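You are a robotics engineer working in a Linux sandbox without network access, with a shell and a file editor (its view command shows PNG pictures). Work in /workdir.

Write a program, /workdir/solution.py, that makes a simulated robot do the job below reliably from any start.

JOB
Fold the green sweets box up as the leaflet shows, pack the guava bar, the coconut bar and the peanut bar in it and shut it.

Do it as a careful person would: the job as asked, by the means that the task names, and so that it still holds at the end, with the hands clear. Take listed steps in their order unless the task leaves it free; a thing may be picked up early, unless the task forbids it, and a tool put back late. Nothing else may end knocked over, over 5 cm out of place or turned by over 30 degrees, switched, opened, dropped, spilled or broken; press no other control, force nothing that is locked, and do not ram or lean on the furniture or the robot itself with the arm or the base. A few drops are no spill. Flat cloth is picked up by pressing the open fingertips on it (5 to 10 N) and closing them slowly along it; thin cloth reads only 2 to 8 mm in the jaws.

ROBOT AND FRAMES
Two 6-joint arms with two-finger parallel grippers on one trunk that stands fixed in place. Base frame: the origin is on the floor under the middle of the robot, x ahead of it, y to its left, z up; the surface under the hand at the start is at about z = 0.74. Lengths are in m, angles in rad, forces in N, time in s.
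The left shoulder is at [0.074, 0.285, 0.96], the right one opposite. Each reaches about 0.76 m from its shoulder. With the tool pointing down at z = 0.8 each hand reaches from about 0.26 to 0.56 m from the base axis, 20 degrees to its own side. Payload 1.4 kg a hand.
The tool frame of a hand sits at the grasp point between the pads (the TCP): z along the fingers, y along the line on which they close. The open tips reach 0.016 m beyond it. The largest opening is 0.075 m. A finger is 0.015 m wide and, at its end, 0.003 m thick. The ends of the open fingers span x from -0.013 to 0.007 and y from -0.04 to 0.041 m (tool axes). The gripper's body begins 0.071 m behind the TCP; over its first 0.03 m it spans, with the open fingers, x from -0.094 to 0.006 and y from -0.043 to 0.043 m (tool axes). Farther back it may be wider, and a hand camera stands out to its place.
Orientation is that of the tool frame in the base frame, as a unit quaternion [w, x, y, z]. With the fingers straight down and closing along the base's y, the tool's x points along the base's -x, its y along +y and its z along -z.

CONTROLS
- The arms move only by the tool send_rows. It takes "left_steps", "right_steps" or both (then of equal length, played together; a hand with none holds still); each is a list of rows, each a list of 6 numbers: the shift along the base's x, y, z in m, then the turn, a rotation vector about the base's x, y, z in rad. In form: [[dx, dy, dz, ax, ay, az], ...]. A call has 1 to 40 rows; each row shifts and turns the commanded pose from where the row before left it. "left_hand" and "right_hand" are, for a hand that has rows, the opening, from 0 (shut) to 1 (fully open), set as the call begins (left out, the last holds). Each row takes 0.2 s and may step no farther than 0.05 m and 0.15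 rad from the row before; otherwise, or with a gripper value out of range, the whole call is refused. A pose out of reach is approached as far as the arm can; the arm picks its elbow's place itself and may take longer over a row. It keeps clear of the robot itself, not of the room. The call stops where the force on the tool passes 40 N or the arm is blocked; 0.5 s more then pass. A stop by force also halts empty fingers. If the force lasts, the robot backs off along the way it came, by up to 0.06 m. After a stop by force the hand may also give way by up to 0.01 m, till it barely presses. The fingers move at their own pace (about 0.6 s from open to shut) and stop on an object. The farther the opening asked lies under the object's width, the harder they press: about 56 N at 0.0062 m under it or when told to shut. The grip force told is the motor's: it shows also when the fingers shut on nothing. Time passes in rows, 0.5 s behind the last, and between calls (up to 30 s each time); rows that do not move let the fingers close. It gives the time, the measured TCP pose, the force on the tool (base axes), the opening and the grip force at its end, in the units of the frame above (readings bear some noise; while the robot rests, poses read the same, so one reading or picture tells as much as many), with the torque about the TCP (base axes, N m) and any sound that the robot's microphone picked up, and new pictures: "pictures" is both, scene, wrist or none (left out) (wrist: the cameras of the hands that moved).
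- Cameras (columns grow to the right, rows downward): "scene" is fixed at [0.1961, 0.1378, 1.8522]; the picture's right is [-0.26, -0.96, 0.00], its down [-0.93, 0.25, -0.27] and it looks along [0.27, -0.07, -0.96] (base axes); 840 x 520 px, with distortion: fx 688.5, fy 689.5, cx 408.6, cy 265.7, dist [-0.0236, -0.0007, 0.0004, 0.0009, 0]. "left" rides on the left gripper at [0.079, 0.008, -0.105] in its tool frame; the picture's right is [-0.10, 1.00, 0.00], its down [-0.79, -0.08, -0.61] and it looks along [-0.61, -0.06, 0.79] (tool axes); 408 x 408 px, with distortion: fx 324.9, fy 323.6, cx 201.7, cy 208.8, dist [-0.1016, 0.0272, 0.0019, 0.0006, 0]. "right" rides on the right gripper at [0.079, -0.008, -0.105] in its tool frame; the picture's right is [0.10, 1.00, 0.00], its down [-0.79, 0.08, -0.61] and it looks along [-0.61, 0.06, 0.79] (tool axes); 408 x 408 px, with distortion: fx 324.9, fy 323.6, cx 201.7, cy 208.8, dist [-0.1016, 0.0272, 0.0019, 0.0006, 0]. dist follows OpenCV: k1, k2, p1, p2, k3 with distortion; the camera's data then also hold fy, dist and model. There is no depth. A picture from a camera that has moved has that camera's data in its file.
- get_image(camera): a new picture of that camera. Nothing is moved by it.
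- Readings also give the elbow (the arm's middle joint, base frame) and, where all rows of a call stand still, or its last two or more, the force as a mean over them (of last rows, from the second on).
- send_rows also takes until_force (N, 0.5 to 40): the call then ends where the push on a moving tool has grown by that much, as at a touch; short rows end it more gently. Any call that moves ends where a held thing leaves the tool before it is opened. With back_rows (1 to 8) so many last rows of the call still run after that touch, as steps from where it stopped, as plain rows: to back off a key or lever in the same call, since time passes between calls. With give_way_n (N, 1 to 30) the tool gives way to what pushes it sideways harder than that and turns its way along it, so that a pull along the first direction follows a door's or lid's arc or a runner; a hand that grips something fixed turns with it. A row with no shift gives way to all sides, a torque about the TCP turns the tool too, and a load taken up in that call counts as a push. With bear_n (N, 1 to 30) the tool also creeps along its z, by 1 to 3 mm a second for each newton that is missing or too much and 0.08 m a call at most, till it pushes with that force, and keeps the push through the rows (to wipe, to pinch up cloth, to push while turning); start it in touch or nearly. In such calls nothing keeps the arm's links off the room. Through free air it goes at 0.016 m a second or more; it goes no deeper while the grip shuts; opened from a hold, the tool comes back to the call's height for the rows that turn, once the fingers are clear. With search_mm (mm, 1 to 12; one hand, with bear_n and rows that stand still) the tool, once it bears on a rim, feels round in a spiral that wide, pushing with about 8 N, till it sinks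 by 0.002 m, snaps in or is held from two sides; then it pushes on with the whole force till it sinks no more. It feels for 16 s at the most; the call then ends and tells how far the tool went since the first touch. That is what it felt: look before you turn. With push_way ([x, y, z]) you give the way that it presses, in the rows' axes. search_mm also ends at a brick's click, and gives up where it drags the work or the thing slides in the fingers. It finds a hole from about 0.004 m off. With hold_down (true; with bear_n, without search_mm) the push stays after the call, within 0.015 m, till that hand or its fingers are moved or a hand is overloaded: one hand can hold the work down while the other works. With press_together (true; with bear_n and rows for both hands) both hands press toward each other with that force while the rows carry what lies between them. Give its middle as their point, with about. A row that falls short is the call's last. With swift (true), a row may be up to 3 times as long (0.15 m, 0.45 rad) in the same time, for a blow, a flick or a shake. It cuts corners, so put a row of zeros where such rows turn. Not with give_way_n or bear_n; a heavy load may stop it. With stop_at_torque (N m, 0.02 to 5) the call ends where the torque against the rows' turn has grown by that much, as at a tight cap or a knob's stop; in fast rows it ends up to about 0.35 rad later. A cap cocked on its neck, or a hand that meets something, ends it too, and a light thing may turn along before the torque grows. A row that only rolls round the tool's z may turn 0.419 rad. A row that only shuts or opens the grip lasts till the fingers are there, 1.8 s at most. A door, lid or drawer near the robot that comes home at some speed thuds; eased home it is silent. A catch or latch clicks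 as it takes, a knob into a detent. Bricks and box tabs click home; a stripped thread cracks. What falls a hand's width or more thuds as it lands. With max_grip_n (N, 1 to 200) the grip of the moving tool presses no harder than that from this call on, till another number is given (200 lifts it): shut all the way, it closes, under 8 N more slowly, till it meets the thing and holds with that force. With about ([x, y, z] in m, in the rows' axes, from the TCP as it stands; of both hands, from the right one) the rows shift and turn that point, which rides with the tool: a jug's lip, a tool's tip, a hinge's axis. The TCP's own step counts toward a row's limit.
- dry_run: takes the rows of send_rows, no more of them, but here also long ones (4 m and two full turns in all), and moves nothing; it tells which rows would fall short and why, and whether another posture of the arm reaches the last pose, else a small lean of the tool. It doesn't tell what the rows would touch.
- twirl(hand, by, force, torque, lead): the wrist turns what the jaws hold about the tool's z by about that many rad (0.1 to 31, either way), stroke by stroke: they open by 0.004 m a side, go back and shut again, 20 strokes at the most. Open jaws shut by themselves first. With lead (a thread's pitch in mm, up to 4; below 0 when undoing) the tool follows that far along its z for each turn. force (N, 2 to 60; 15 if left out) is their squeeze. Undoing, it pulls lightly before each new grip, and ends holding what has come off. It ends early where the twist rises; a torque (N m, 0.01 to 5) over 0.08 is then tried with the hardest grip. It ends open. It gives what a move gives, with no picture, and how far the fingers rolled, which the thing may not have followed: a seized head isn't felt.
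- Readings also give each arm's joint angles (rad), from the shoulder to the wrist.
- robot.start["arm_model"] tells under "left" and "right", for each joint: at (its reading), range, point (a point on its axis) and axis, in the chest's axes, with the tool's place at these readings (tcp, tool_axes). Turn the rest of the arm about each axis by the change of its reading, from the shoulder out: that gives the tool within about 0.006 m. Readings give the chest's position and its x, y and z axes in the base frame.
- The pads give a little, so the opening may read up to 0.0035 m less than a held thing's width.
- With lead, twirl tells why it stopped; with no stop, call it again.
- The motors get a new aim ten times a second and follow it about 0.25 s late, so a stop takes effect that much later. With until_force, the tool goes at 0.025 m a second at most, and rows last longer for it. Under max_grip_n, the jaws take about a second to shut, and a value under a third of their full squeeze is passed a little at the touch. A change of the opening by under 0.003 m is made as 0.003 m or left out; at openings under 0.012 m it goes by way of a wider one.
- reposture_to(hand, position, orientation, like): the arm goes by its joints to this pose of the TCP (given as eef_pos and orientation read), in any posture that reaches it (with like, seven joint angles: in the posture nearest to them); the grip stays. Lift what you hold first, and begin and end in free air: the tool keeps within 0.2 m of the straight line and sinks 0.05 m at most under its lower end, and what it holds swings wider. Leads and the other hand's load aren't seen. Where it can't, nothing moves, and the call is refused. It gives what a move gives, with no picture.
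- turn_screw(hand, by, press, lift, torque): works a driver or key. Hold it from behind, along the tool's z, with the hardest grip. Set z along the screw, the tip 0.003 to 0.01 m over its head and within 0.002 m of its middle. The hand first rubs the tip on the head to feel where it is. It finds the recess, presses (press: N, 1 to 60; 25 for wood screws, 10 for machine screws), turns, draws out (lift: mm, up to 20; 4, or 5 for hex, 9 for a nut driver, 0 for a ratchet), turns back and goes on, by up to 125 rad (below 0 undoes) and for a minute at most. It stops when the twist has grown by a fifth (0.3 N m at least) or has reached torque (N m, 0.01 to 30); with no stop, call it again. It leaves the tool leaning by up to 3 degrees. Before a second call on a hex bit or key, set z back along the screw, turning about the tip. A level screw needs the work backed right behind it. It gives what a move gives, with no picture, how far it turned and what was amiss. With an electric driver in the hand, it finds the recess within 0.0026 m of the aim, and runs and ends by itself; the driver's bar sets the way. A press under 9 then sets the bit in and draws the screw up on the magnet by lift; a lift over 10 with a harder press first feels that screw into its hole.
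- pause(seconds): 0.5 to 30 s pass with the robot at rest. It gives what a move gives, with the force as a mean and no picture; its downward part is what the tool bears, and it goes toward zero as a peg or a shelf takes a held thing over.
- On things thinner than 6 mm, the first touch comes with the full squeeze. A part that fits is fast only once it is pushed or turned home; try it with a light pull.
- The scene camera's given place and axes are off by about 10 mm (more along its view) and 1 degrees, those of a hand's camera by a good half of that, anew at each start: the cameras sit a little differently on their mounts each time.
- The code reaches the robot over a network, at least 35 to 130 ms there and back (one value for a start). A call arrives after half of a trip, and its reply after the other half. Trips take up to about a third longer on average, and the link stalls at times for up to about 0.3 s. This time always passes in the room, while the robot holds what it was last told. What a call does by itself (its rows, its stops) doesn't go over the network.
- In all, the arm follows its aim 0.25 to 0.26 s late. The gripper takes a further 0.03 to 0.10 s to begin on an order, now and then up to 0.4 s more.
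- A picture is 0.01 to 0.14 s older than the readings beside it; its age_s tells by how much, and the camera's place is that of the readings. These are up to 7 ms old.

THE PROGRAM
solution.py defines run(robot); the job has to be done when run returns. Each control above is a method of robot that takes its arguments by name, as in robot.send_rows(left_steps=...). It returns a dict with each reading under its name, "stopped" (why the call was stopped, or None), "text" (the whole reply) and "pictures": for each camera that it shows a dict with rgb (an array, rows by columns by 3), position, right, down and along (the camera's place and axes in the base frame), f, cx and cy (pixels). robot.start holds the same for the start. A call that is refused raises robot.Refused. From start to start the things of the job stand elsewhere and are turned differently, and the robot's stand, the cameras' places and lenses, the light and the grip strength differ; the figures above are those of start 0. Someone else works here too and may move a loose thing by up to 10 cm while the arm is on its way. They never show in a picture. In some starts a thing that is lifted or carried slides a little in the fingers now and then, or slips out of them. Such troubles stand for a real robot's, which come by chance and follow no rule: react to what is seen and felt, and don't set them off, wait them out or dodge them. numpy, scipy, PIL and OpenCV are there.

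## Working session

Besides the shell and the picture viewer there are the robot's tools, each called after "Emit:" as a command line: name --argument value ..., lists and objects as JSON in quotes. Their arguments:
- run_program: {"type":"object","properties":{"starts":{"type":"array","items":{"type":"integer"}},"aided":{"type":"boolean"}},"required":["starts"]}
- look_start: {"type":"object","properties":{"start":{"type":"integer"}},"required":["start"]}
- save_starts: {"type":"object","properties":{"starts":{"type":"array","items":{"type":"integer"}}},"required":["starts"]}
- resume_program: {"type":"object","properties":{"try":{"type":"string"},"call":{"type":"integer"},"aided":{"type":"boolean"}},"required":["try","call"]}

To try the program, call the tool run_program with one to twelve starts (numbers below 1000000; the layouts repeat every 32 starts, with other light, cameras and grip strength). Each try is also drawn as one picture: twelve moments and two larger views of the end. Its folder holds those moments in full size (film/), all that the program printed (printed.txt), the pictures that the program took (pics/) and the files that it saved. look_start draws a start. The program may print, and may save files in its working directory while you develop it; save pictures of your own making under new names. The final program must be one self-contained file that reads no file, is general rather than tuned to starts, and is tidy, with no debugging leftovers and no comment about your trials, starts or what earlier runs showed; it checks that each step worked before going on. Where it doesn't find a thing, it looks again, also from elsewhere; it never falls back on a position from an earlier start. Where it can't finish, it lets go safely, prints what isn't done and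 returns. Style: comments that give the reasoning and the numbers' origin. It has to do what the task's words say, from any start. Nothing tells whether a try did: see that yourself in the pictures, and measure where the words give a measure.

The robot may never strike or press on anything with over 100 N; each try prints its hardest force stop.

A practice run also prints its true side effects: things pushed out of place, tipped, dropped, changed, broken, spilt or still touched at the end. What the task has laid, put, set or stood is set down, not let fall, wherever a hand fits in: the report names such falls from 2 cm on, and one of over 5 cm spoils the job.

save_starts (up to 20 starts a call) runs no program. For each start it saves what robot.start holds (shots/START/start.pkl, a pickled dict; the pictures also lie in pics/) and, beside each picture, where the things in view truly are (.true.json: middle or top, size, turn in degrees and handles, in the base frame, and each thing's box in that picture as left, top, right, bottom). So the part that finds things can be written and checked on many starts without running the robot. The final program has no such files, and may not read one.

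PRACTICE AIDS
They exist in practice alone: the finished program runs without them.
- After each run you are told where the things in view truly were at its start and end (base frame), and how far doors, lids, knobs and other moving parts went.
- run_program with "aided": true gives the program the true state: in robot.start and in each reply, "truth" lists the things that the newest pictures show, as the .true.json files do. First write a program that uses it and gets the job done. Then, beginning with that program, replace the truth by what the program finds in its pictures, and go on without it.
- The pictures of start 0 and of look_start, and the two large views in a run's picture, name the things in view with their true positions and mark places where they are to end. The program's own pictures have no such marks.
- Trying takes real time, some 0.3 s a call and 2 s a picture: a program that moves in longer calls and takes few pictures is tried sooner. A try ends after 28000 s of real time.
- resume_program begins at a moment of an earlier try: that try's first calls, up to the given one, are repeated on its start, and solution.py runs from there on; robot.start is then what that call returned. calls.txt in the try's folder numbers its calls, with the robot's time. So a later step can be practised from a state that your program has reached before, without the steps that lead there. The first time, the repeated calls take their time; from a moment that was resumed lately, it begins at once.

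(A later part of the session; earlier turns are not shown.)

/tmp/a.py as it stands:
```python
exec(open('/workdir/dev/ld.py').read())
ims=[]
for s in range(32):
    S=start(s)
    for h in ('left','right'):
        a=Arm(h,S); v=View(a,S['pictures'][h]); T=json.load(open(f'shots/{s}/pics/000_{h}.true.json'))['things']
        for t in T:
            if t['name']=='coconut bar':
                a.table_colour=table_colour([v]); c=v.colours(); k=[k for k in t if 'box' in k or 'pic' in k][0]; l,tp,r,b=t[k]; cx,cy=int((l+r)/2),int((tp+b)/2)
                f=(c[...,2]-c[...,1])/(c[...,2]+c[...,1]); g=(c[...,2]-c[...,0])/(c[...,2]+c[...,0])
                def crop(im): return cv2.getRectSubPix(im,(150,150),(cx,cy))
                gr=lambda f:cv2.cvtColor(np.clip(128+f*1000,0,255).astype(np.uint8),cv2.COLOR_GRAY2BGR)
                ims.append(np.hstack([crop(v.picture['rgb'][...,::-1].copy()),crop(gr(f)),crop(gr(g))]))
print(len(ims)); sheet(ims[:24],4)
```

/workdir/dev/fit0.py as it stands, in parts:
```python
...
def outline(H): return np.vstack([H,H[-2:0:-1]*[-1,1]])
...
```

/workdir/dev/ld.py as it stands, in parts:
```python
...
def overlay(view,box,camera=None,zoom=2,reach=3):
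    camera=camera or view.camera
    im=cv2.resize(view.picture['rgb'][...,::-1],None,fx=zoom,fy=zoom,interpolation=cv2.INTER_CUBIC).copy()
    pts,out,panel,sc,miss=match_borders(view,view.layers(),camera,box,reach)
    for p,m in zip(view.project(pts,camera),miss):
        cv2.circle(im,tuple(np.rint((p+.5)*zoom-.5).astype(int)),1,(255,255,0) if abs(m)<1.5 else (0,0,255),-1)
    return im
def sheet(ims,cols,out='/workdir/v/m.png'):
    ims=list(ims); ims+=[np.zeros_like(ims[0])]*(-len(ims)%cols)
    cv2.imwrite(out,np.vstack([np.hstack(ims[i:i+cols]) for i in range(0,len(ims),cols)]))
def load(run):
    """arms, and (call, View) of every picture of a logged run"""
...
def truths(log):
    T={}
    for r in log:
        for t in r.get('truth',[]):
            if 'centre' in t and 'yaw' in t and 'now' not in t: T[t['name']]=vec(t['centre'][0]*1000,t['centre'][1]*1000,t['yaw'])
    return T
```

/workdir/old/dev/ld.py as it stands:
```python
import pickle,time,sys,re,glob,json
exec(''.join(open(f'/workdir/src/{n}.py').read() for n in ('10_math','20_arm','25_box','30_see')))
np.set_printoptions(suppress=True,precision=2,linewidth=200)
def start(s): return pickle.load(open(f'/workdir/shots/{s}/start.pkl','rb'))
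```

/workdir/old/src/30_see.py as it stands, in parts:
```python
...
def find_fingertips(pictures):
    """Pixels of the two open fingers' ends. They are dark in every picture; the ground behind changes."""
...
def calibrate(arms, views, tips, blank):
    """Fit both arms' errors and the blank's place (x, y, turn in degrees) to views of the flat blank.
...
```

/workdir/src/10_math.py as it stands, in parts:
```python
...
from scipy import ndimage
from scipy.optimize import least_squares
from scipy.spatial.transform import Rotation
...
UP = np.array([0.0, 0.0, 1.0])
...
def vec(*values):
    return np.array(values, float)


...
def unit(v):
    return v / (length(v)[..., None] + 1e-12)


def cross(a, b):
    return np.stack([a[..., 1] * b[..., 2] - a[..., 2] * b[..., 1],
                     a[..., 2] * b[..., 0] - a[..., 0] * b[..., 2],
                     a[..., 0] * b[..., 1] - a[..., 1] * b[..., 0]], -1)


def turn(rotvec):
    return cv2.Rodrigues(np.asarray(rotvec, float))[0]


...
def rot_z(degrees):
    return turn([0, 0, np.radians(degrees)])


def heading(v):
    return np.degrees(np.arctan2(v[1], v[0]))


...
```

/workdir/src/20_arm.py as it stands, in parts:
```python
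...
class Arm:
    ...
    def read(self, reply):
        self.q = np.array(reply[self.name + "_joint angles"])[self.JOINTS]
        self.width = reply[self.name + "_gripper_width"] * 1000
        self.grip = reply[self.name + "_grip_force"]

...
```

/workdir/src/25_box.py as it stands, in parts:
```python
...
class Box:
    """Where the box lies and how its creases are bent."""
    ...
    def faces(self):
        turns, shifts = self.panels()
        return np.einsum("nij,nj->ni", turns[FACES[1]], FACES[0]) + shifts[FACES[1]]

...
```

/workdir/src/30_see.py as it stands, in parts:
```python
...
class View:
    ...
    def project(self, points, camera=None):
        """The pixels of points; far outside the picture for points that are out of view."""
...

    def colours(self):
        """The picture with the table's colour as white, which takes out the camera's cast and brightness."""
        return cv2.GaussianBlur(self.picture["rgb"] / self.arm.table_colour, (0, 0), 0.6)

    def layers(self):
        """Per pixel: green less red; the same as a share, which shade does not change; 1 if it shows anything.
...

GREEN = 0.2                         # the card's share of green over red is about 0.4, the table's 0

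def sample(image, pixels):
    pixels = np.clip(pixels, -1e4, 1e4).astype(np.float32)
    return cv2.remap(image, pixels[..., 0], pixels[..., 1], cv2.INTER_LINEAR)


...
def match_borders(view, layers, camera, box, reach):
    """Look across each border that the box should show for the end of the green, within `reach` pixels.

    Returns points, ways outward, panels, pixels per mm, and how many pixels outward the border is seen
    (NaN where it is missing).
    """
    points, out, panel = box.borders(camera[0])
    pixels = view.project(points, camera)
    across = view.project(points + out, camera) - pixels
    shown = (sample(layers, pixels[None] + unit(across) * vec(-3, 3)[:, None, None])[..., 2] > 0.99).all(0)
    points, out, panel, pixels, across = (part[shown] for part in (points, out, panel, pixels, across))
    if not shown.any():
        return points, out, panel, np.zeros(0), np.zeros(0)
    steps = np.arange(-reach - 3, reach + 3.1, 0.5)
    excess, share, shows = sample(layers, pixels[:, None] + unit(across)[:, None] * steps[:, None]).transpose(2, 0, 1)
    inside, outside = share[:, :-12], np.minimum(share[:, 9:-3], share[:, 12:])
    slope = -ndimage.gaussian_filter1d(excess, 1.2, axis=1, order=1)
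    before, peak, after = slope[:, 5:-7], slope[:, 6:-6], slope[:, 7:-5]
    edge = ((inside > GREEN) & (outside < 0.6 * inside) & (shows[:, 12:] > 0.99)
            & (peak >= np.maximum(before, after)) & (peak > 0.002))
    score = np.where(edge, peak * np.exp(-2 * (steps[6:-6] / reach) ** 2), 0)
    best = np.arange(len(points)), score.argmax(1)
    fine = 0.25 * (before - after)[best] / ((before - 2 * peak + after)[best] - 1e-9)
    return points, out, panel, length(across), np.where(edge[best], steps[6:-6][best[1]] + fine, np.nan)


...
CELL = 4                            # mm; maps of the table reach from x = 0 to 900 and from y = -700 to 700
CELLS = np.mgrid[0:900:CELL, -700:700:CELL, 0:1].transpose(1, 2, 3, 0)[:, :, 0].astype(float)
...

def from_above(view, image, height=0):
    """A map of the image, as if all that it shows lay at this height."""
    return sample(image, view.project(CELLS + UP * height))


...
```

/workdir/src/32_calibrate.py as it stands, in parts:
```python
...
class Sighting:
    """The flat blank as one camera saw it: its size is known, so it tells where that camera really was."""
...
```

View /workdir/v/m.png

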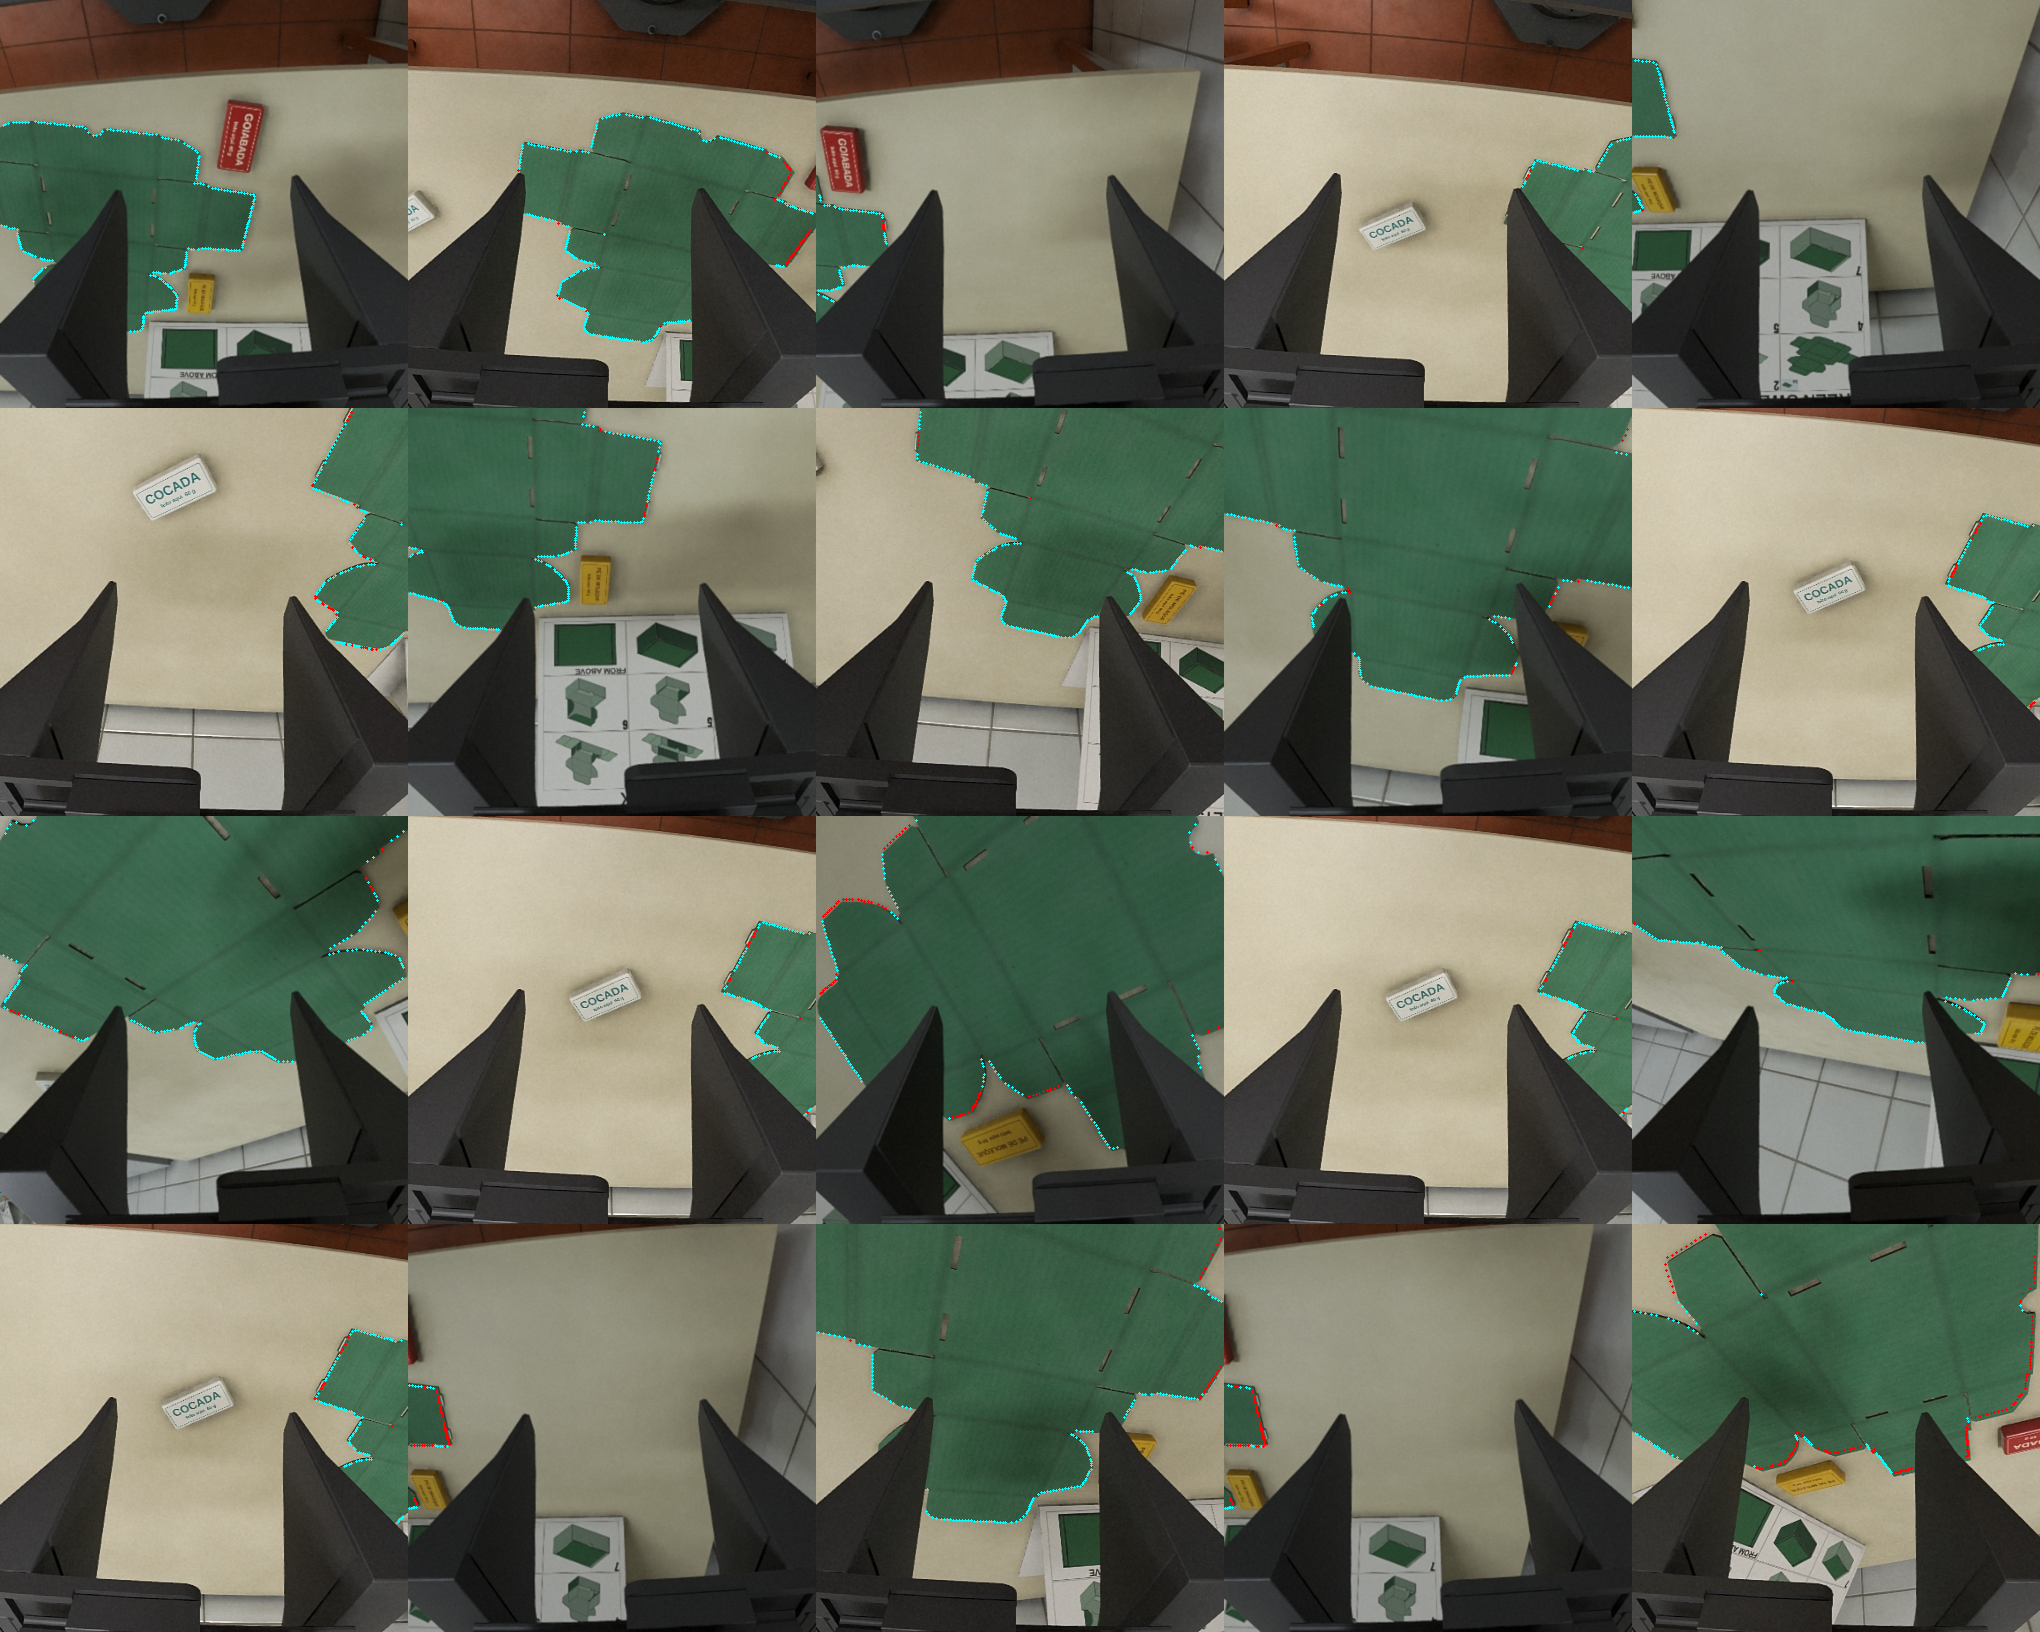

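```bash
cd /workdir; sed -i "s/k=\[k for k in t.*/cx,cy=map(int,v.project(vec(*t['centre'])*1000-UP*740))/" /tmp/a.py; python /tmp/a.py
```

```text
64
```

View /workdir/v/m.png

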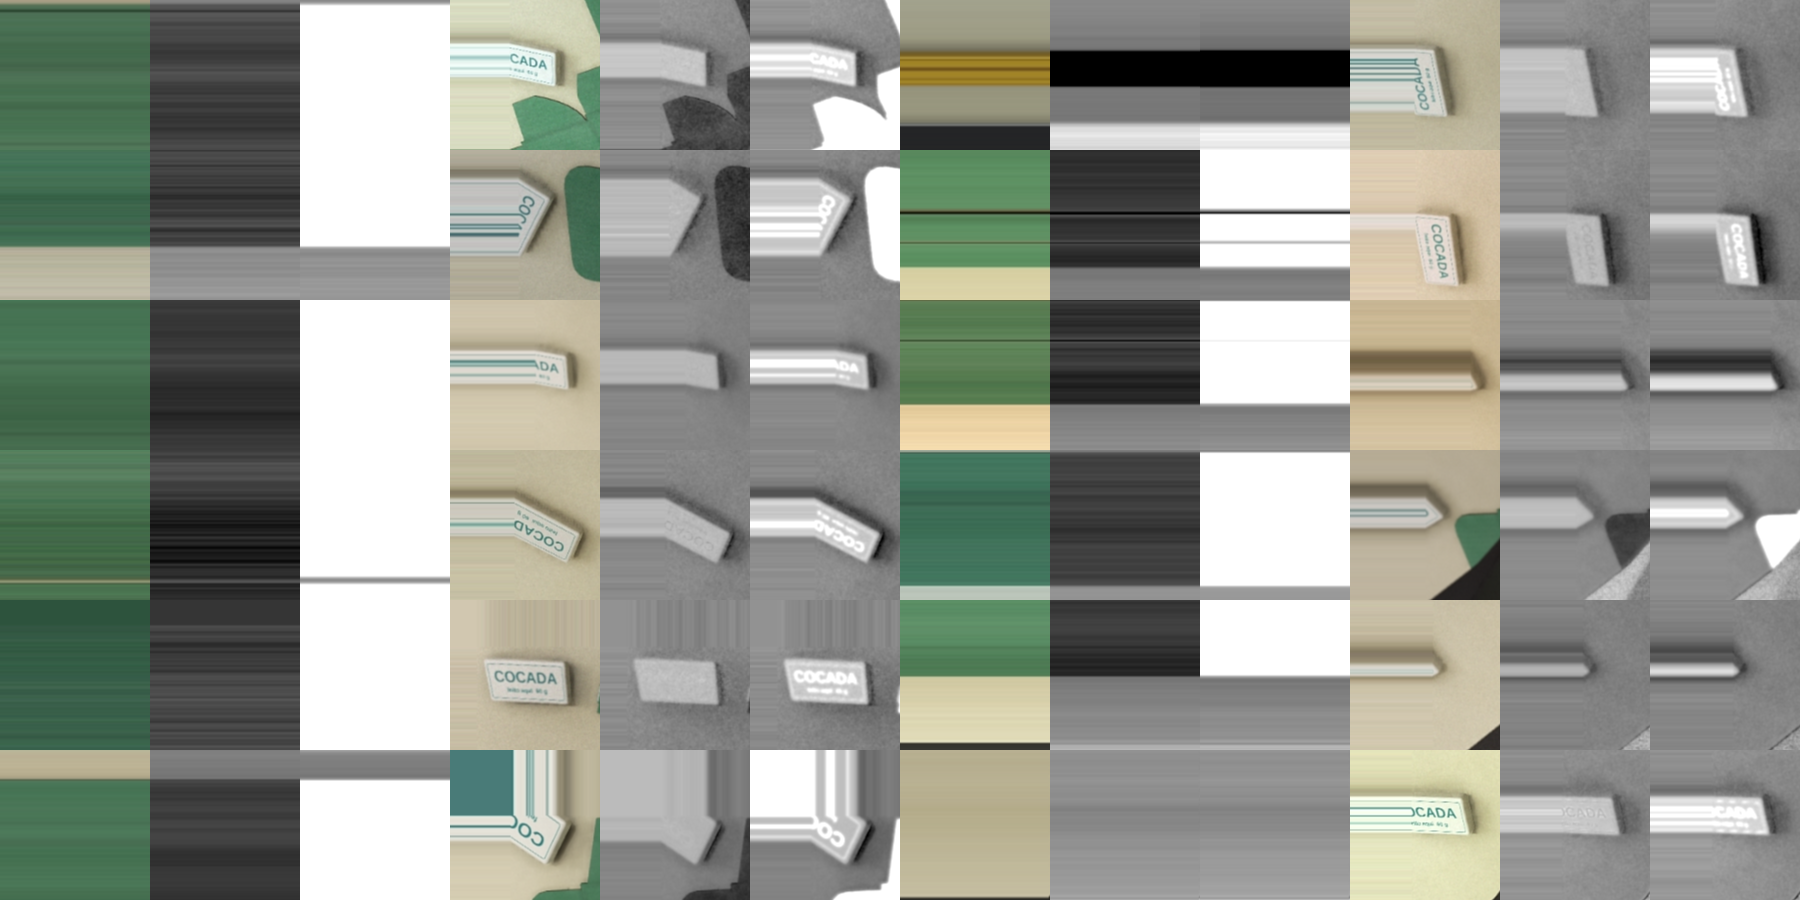

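```bash
cd /workdir; python - <<'E'
p='/workdir/src/30_see.py'; s=open(p).read()
a=s.index('    def colours(self):'); b=s.index('GREEN = 0.2')
s=s[:a]+'''    def tints(self):
        """Per pixel: green less red; green over red and blue over green, as shares; 1 if it shows anything.

        The table's colour counts as white, which takes out the camera's cast and brightness, and shade
        does not change the shares. Wide dark grey patches show nothing: they are the grippers.
        """
        colours = cv2.GaussianBlur(self.picture["rgb"] / self.arm.table_colour, (0, 0), 0.6)
        red, green, blue = colours.transpose(2, 0, 1)
        greenness, blueness = (green - red) / (green + red + 0.06), (blue - green) / (blue + green + 0.06)
        dark = ((colours.max(2) < 0.5) & (np.abs(greenness) < GREEN) & (blueness > -0.25)).astype(np.uint8)
        dark = cv2.dilate(cv2.morphologyEx(dark, cv2.MORPH_OPEN, np.ones((7, 7))), np.ones((3, 3)))
        return np.dstack([green - red, greenness, blueness, 1 - dark])


'''+s[b:]
s=s.replace("GREEN = 0.2                         # the card's share of green over red is about 0.4, the table's 0","GREEN = 0.2                         # the card's greenness is about 0.4, the table's 0")
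s=s.replace('layers()','tints()').replace('layers','tints').replace('[..., 2] > 0.99).all(0)','[..., 3] > 0.99).all(0)')
s=s.replace('''    excess, share, shows = sample(tints, pixels[:, None] + unit(across)[:, None] * steps[:, None]).transpose(2, 0, 1)''','''    profiles = sample(tints, pixels[:, None] + unit(across)[:, None] * steps[:, None])
    excess, share, _, shows = profiles.transpose(2, 0, 1)''')
a=s.index('def from_above')
s=s[:a]+'''def from_above(views, verdicts, height=0):
    """A map of what the views say, from -1 to 1, as if all that they show lay at this height.

    verdicts: for each view a picture of two layers, its verdict and whether it shows anything.
    """
    seen = np.array([sample(image, view.project(CELLS + UP * height)) for view, image in zip(views, verdicts)])
    return ((seen[..., 0] * seen[..., 1]).sum(0) / (seen[..., 1].sum(0) + 0.2)).astype(np.float32)


def verdict(view, what):
    """Per pixel: how surely it shows this thing, from -1 to 1, and whether it shows anything.

    The numbers are the tints that lie midway between the thing's own and those of its surroundings.
    """
    _, green, blue, shows = view.tints().transpose(2, 0, 1)
    margins = {"card": [(green - GREEN) / 0.05],
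               "table": [(0.08 - np.abs(green)) / 0.02, (0.028 - blue) / 0.01, (blue + 0.15) / 0.02],
               "guava": [(-0.3 - green) / 0.15, (blue + 0.12) / 0.05],
               "peanut": [(-0.35 - blue) / 0.15, (green + 0.25) / 0.05],
               "coconut": [(blue - 0.028) / 0.02, (green + 0.1) / 0.05]}[what]
    return np.dstack([np.clip(np.min(margins, axis=0), -1, 1), shows])


def search_box(views, box, yaws):
    """Of all places on the table and these turns, those at which the box's faces are seen green best."""
    points, verdicts = Box(0, 0, 0, box.angles).faces()[::2], [verdict(view, "card") for view in views]
    levels, rim = 16 * np.rint(points[:, 2] / 16), 80
    maps = {level: np.pad(from_above(views, verdicts, level), rim) for level in set(levels)}
    rows, columns = CELLS.shape[:2]
    best = -np.inf, box
    for yaw in yaws:
        cells = np.rint(points @ rot_z(yaw).T / CELL).astype(int) + rim
        score = sum(maps[level][i:i + rows, j:j + columns] for (i, j, _), level in zip(cells, levels))
        if score.max() > best[0]:
            best = score.max(), Box(*CELLS.reshape(-1, 3)[score.argmax(), :2], yaw, box.angles)
    return best[1]


'''
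open(p,'w').write(s)
E
sed -i 's/view.layers()/view.tints()/' dev/ld.py
cat > src/34_bars.py <<'E'
# ---------------------------------------------------------------- seeing the bars

BARS = ("guava", "coconut", "peanut")
BAR = vec(85, 42, 17)               # a bar's length, width and height, measured in pictures


class Bar:
    """A bar's middle and axes: x along it, z out of its upper face."""

    def __init__(self, name, place, axes):
        self.name, self.place, self.axes = name, place, axes

    @property
    def spot(self):
        return vec(*self.place[:2], heading(self.axes[:, 0]))

    def points(self):
        """Points all through the bar."""
        return (np.mgrid[-1:1:23j, -1:1:12j, -1:1:2j].reshape(3, -1).T * BAR / 2) @ self.axes.T + self.place


def search_bar(views, name, allowed, height=0):
    """The likeliest place, among the allowed cells, of a bar that lies at this height."""
    votes = from_above(views, [verdict(view, name) for view in views], height + BAR[2])
    square = np.mgrid[-16:17, -16:17, 0:1].transpose(1, 2, 3, 0)[:, :, 0] * CELL
    best = -np.inf, None
    for yaw in range(-90, 90, 6):
        beyond = (np.abs(square @ rot_z(yaw)) - BAR / 2).max(2)
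        face, ring = beyond < 0, (beyond > 3) & (beyond < 15)
        score = np.where(allowed, cv2.filter2D(votes, -1, face / face.sum() - ring / ring.sum()), -2)
        if score.max() > best[0]:
            place = CELLS.reshape(-1, 3)[score.argmax()] + UP * (height + BAR[2] / 2)
            best = score.max(), Bar(name, place, rot_z(yaw))
    return best[1]


def fit_bar(view, bar, free=(1, 1, 0, 0, 0, 1)):
    """Shift and turn a bar, along and about those of its axes that are free, onto its wrapper's outline.

    Returns the bar, how clearly its worst edge shows (0 to 1), and how many of its four edges are in view.
    """
    image, camera = verdict(view, bar.name), view.camera
    image[..., 0] *= image[..., 1]
    outs = np.array([(1, 0, 0), (-1, 0, 0), (0, 1, 0), (0, -1, 0)])[:, None]
    rim = (outs + cross(outs, UP) * np.linspace(-0.8, 0.8, 12)[:, None] + UP) * BAR / 2
    bands = outs * vec(0.8, 1.6, 2.5, 4, 6, 9)[:, None, None, None]

    def moved(x):
        change = np.zeros(6)
        change[np.flatnonzero(free)] = x
        return Bar(bar.name, bar.place + bar.axes @ change[:3], bar.axes @ turn(change[3:] / 40))

    def contrast(x):
        # Inside lies the upper face. Outside begins at the foot of the sides that face the camera.
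        trial = moved(x)
        facing = (((camera[0] - trial.place) @ trial.axes - rim) * outs).sum(2) > 0
        points = np.array([rim - bands, rim + bands - facing[..., None] * UP * BAR[2]])
        pixels = view.project(points @ trial.axes.T + trial.place, camera)
        inside, outside = sample(image, pixels.reshape(12, -1, 2)).reshape(2, 6, 4, 12, 2)
        return (inside - outside)[..., 0] / 2, np.minimum(inside, outside)[..., 1]

    x = np.zeros(sum(free))
    for size in (6, 2):
        options = {"initial_simplex": x + size * np.eye(len(x) + 1, len(x)), "xatol": 0.1, "fatol": 1}
        x = minimize(lambda x: -contrast(x)[0].sum(), x, method="Nelder-Mead", options=options).x
    clear, shown = (part[2] for part in contrast(x))
    in_view = shown.sum(1) > 5
    edges = (clear * shown).sum(1)[in_view] / shown.sum(1)[in_view]
    return moved(x), min(edges, default=0), in_view.sum()


E
sed -i 's/from scipy.optimize import least_squares/from scipy.optimize import least_squares, minimize/' src/10_math.py
cat > dev/t3.py <<'E'
exec(open('/workdir/dev/ld.py').read())
ims=[]
for run in sys.argv[1:]:
    log,arms,V=load(run); views=[v for i,v in V]
    box=search_box(views[:8],Box(0,0,0),range(0,360,4))
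    S=[Sighting(v,box) for v in views]
    tips={a:find_fingertips([v for v in views if v.arm is a]) for a in arms}
    spots,agree=calibrate(arms,[(box.spot,[s for s in S if s.good])],tips); T=truths(log)
    print(spots[0]-T['green sweets box'])
    tab=from_above(views[:8],[verdict(v,'table') for v in views[:8]])
    for n in BARS:
        t0=time.time(); b=search_bar(views[:8],n,np.ones(tab.shape,bool)); print(n,b.spot,T[n+' bar'],'%.1f'%(time.time()-t0))
        out=[]
        for v in views:
            f,q,k=fit_bar(v,b); o=f'{v.arm.name[0]}{f.spot-b.spot}{q:.2f}/{k}'
            if k>=3 and o not in out: out.append(o)
        print('   ',*out)
    ims.append(cv2.resize(((tab+1)*127).astype(np.uint8)[::-1,::-1],None,fx=2,fy=2))
sheet(ims,2)
E
python dev/t3.py 046_start33 046_start46
```

```text
[-18.5 -11.7  -1.4]
guava [272.  40.  66.] [ 289.   51. -112.] 1.6
    l[1.1 2.  0.1]0.59/4 r[3.2 1.9 0.2]0.65/4
coconut [ 432. -460.    0.] [ 457. -449. -177.] 1.5
    r[-2.7 -4.8  0.4]0.92/3 r[-0.5 -1.4  1.8]0.99/4 r[-2.6 -3.5  1.6]0.89/4 r[-2.4 -3.7  1.5]0.89/4 r[-3.7 -3.1  1.7]0.89/4 r[-2.7 -3.4  1.7]0.88/4
peanut [480. 116. -72.] [494. 129. 110.] 1.4
    l[-2.7 -2.   2. ]0.55/4 l[-0.6  1.5  0.7]0.55/4 r[1.1 1.5 0.7]0.32/4 r[-24.5 -16.2   0.1]0.15/4
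[-8.9 -8.2 -0.7]
guava [316. 164. -12.] [322. 165. -11.] 1.4
    l[ 0.2 -4.  -0.5]0.64/4 l[-0.5  0.  -0.8]0.62/4
coconut [ 428. -416.  -60.] [ 444. -407.  122.] 1.2
    r[ 0.1 -0.7  0.8]0.80/4 r[-1.3  1.5  0.6]0.97/4 r[-1.8 -0.8  0.4]0.81/4 r[-0.9 -1.   0.8]0.80/4 r[-1.2 -0.6  0.7]0.81/4 r[-0.8 -0.7  1. ]0.79/4
peanut [584.  88.  -6.] [597.  99.  -7.] 1.4
    l[ 2.   2.5 -2.5]0.29/4 l[ 0.4  4.1 -2.8]0.52/4 l[ 3.6  2.3 -2.4]0.34/4 r[ 2.1 -4.2 -2.2]0.71/4 l[ 3.1 -0.2 -1.8]0.78/4 l[ 2.4  0.9 -1.8]0.72/3 l[-4.2  9.3 -4.1]0.26/4 l[-3.9  9.1 -4.1]0.27/4 r[ 6.   2.5 -2.9]0.27/4 l[-2.3  9.7 -4.4]0.26/4 l[-2.6  9.6 -4.7]0.28/4 r[-0.7 -5.   1.5]0.24/4
```

View /workdir/v/m.png

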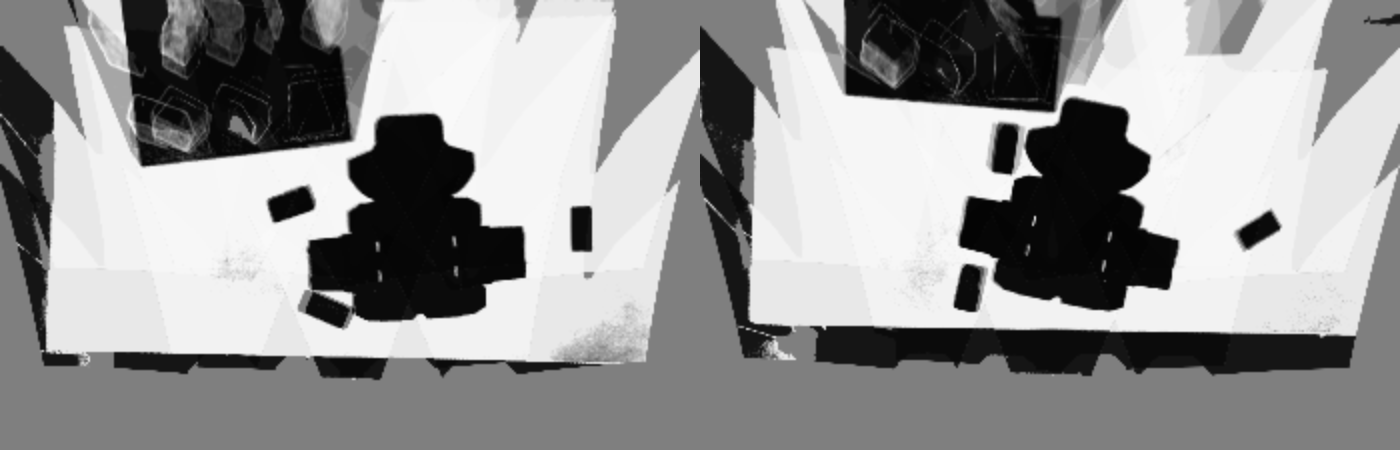

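```bash
cd /workdir; cat >> dev/ld.py <<'E'
def bar_overlay(v,b,size=110,zoom=3):
    c=v.project(b.place); ims=[]
    for src in (v.picture['rgb'][...,::-1].copy(),cv2.cvtColor(((verdict(v,b.name).prod(2)+1)*127).astype(np.uint8),cv2.COLOR_GRAY2BGR)):
        im=cv2.warpAffine(src,np.array([[zoom,0,(size/2-c[0])*zoom],[0,zoom,(size/2-c[1])*zoom]]),(size*zoom,)*2,flags=cv2.INTER_CUBIC)
        for z,col in ((1,(255,0,0)),(-1,(0,200,0))):
            p=v.project((np.array([[1,1,z],[1,-1,z],[-1,-1,z],[-1,1,z]])*BAR/2)@b.axes.T+b.place)
            cv2.polylines(im,[np.rint((p-c+size/2)*zoom).astype(np.int32)],True,col,1)
        ims.append(im)
    return np.hstack(ims)
E
python - <<'E'
p='/workdir/dev/t3.py'; s=open(p).read()
s=s.replace("out.append(o)","out.append(o); n!='coconut' and len(out)<6 and ims.append(bar_overlay(v,f,zoom=2))").replace("    ims.append(cv2.resize(((tab","    #ims.append(cv2.resize(((tab").replace('sheet(ims,2)','sheet(ims,3)')
open(p,'w').write(s)
E
python dev/t3.py 046_start46 | tail -1 | cut -c1-200
```

```text
    l[ 2.   2.5 -2.5]0.29/4 l[ 0.4  4.1 -2.8]0.52/4 l[ 3.6  2.3 -2.4]0.34/4 r[ 2.1 -4.2 -2.2]0.71/4 l[ 3.1 -0.2 -1.8]0.78/4 l[ 2.4  0.9 -1.8]0.72/3 l[-4.2  9.3 -4.1]0.26/4 l[-3.9  9.1 -4.1]0.27/4 r[ 6
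```

View /workdir/v/m.png

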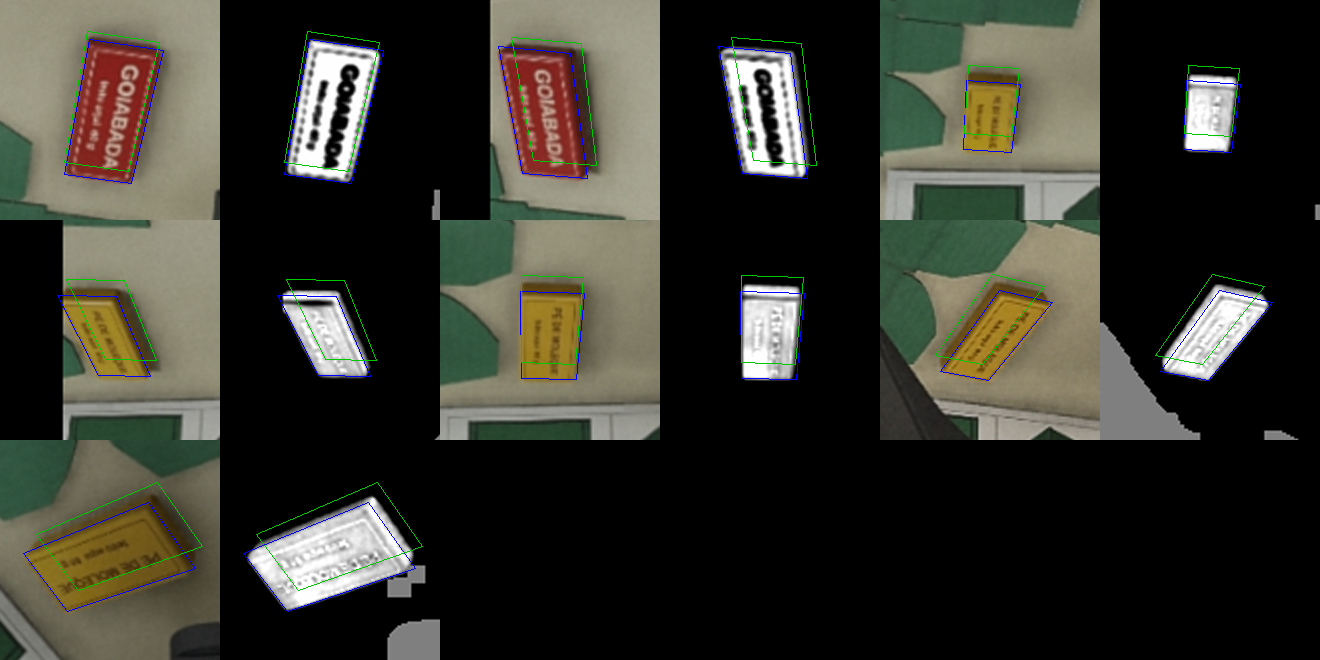

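```bash
cd /workdir; cat dev/e16.py dev/e17.py; for r in 037 038 039; do echo "# $r"; cut -c1-150 runs/${r}_start15/printed.txt | head -24; done
```

```text
RESUME=('035_start15',131)
def exp(x):
    L,R=x.left,x.right; a=R; s=1
    H=hand(90,0,-28)
    x.go(a,(71,-3,20,H),(71,-3,10,H),opening=36,step=6,tag='low')
    x.go(a,(78,-3,10,H),opening=0,wait=4,tag='squeeze'); print(a.width)
    if a.width>.012:
        x.go(a,(80,-3,10,H,(0,0,6)),wait=2,tag='up'); print(a.width)
        x.go(a,(80,-3,10,H),opening=a.width*1000+4,wait=2); x.go(a,(80,-3,10,H),opening=0,wait=3,tag='again'); print(a.width)
    x.go(a,(80,-3,10,H),opening=22,wait=3,tag='let')
    x.go(a,(80,-3,10,H),opening=45,wait=3,tag='let')
RESUME=('036_start15',135)
def exp(x):
    L,R=x.left,x.right; a=R; s=1
    H=hand(90,0,-28)
    x.go(a,(80,-42,90,H),step=12,tag='out'); x.upd(x.reply)
    H=hand(10,28,-8)
    x.go(a,(68,-12,90,H),opening=0,step=12)
    x.go(a,(68,-12,66,H),step=6,tag='touch')
    for F in (8,16,24,32):
        x.go(a,(68,-12,64,H,(0,0,-F)),wait=2,tag=f'F{F}')
    x.go(a,(68,-12,66,H),(68,-12,90,H),step=12,tag='off')
    print(set(k for r in x.log[-12:] for k in r if not k.startswith(('left','right'))))
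# 037
136 out 82,-43,89 g 80,-42,90 F -0,2,-1 B89 LBE76 LFE92 RFE90 RI102 RO90 RT77 
138 touch 68,-12,67 g 68,-12,66 F 1,1,2 F90 LBE76 LFE92 RFE90 RI98 RO90 RT81  heard: click, click
139 F8 68,-13,65 g 68,-12,64 F -0,-1,11 F90 LBE76 LFE92 RFE90 RI98 RO90 RT81 
140 F16 69,-15,62 g 68,-12,64 F 0,0,18 F90 LBE76 LFE92 RFE90 RI86 RO90 RT94 
141 F24 72,-19,56 g 68,-12,64 F -1,-0,24 F90 LBE76 LFE92 RFE90 RI86 RO90 RT94 
142 F32 74,-18,55 g 68,-12,64 F -1,0,31 F90 LBE76 LFE92 RFE90 RI86 RO90 RT94 
143 off 66,-12,93 g 68,-12,90 F -0,2,-1 LBE76 LFE92 RFE90 RI86 RO90 RT93 
{'cmd', 'heard', 'truth', 'pictures', 'stopped', 'chest position', 't', 'push', 'chest axes', 'text', 'goal'}
# 038
147 let -72,-41,94 g -71,-41,95 F 2,2,-0 B90 F90 L-2 LBE80 LFE92 RFE90 RT93 BOX 17 34 -0 y21 t0
154 pinch 28,-57,42 g 28,-57,42 F -1,-2,1 B90 F89 L-2 LFE92 RI86 RO90 RT93 BOX 2 2 3 y-1 t3
156 lifted 28,-57,63 g 28,-57,62 F -0,0,-2 B90 F89 L-2 LFE92 RI86 RO90 RT93 BOX 1 1 23 y-1 t2
157 under -201,-7,3 g -200,-8,4 F -1,-1,2 B90 F89 L-2 LBE80 LFE92 RI86 RO90 RT93 BOX 1 1 24 y-1 t2
158 down 31,-58,40 g 28,-57,42 F 1,1,11 B90 F89 L-2 LBE80 LFE92 LI2 LO5 LT3 RI86 RO90 RT93 BOX 2 0 2 y-1 t2
160 up -72,-7,111 g -72,-8,112 F -3,-2,1 F89 L-2 LBE90 LFE92 LI9 LO90 LT10 RI86 RO90 RT93 BOX 0 0 2 y-1 t2
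161 over -41,-7,78 g -38,-8,81 F -4,1,2 F89 L-2 LBE90 LFE92 LI12 LO90 LT71 RI86 RO90 RT93 BOX 0 0 2 y-1 t2
162 open w63 -81,-5,56 g -66,-8,60 F -4,0,4 F87 LBE90 LFE92 LI7 LO39 LT105 RFE90 RI86 RO90 RT93 BOX 0 0 1 y-1 t0
163 roll122 w58 -92,-5,43 g -69,-8,46 F -3,2,4 F87 LBE88 LFE92 LI6 LO26 LT118 RFE90 RI86 RO90 RT93 BOX 0 0 1 y-1 t0
164 roll138 w48 -102,-5,31 g -71,-8,36 F -2,1,4 F87 LBE90 LFE88 LI6 LO14 LT130 RFE90 RI86 RO90 RT93 BOX 0 0 1 y-1 t0
165 low -86,-4,21 g -73,-3,10 F -1,-1,4 B91 F88 LBE102 LFE101 LI7 LO3 LT155 RFE90 RI87 RO90 RT93 BOX 0 0 -0 y-1 t0
166 squeeze -87,-0,28 g -79,-3,10 F 5,-2,9 B90 F86 LBE90 LFE90 LI9 LO-14 LT158 RFE90 RI87 RO90 RT93 BOX -2 2 6 y-1 t4
0.0157
168 out -80,-42,88 g -80,-42,90 F -1,-0,-1 B90 F88 LBE90 LFE92 LO11 LT89 RI87 RO90 RT93 BOX -2 1 1 y0 t1
Traceback (most recent call last):
  File "solution.py", line 527, in run
    try: exp(x)
         ~~~^^^
  File "solution.py", line 718, in exp
    side_raise(x,-1,lambda up,F:(28,-57,42+20*up,HP,(0,0,-F))); roll(x,-1)
# 039
158 down 30,-59,41 g 28,-57,42 F 1,1,14 B90 F89 L-2 LBE80 LFE92 LI2 LO5 LT2 RI86 RO90 RT93 BOX 2 -1 3 y-1 t2
159 w0 -184,-7,48 g -182,-8,48 F -2,2,-1 B90 F89 LBE80 LFE92 LI11 LO18 LT12 RBE90 RI86 RO90 RT93 BOX 0 0 3 y-1 t2
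160 w0 -133,-8,94 g -135,-8,94 F -3,-1,-2 F89 LBE86 LFE92 LI6 LO58 LT7 RBE90 RI86 RO90 RT93 BOX 0 0 3 y-1 t2
161 w58 -147,-4,80 g -150,-4,79 F 1,1,2 F89 LBE88 LFE92 LI5 LO66 LT5 RBE90 RI86 RO90 RT93 BOX 0 0 3 y-1 t2
162 w58 -81,-6,86 g -82,-5,88 F -4,-1,1 F89 L-2 LBE90 LFE92 LI13 LO90 LT41 RI86 RO90 RT93 BOX 0 0 2 y-1 t2
163 w58 -72,-6,55 g -65,-8,60 F -5,-2,4 B88 F89 L-2 LFE92 LI11 LO90 LT99 RI86 RO90 RT93 BOX 0 0 2 y-1 t2
164 w50 -64,-6,43 g -63,-8,43 F -1,-1,3 B88 F89 L-2 LFE92 LI25 LO90 LT100 RI86 RO90 RT93 BOX 0 0 2 y-1 t1
165 w42 -62,-5,34 g -64,-8,29 F -3,0,3 B88 F88 L-2 LFE91 LI37 LO90 LT100 RI86 RO90 RT93 BOX 0 0 1 y-1 t1
166 low -69,-1,16 g -72,-3,10 F -1,-2,3 B88 F88 L-2 LFE90 LI55 LO90 LT99 RI86 RO90 RT93 BOX 0 0 1 y-1 t0
167 squeeze -80,1,18 g -79,-3,10 F -0,-1,2 B88 F87 LBE90 LFE90 LI108 LO90 LT73 RFE90 RI86 RO90 RT93 BOX 0 1 -0 y-1 t0
0.0085
169 out -81,-42,88 g -80,-42,90 F -0,-1,-1 F88 LBE90 LFE90 LI100 LO90 LT80 RFE90 RI86 RO90 RT93 BOX 0 1 1 y-1 t0
171 seat -72,-18,62 g -69,-15,66 F 1,0,12 F87 LBE90 LFE90 LI98 LO90 LT82 RFE90 RI86 RO90 RT93  heard: click, click
172 off -90,-32,109 g -90,-30,110 F 1,1,-2 B89 F89 LBE90 LFE90 LI98 LO90 LT82 RI86 RO90 RT93 BOX 0 0 2 y0 t1
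175 free 150,-60,139 g 150,-60,140 F -2,-3,0 F89 L-2 LBE90 LFE90 LI98 LO90 LT82 RO90 RT93 BOX 2 -1 -0 y-1 t0
guava bar 0.0418 8.4
192 set 2,3,10 g -0,2,6 F 0,0,1 F90 L5 LBE90 LFE90 LI98 LO90 LT82 RT93 T20 BOX 149 22 -0 y-4 t0
0.0418
coconut bar 0.0418 6.7
210 set -1,2,24 g 0,2,23 F -1,3,-0 B91 F90 L5 LI98 LO90 LT82 RI86 RO90 RT93 T19 BOX 148 21 -0 y-4 t0
0.0418
peanut bar 0.0418 5.9
stopped: None ['left hand out of reach, approached as far as the arm can: row 5 (row 5: the arm would meet the other arm; short by 0.011 m and 0.0 rad
stopped: None ['left hand out of reach, approached as far as the arm can: row 1 (row 1: the arm would meet the other arm; short by 0.012 m and 0.017 r
```

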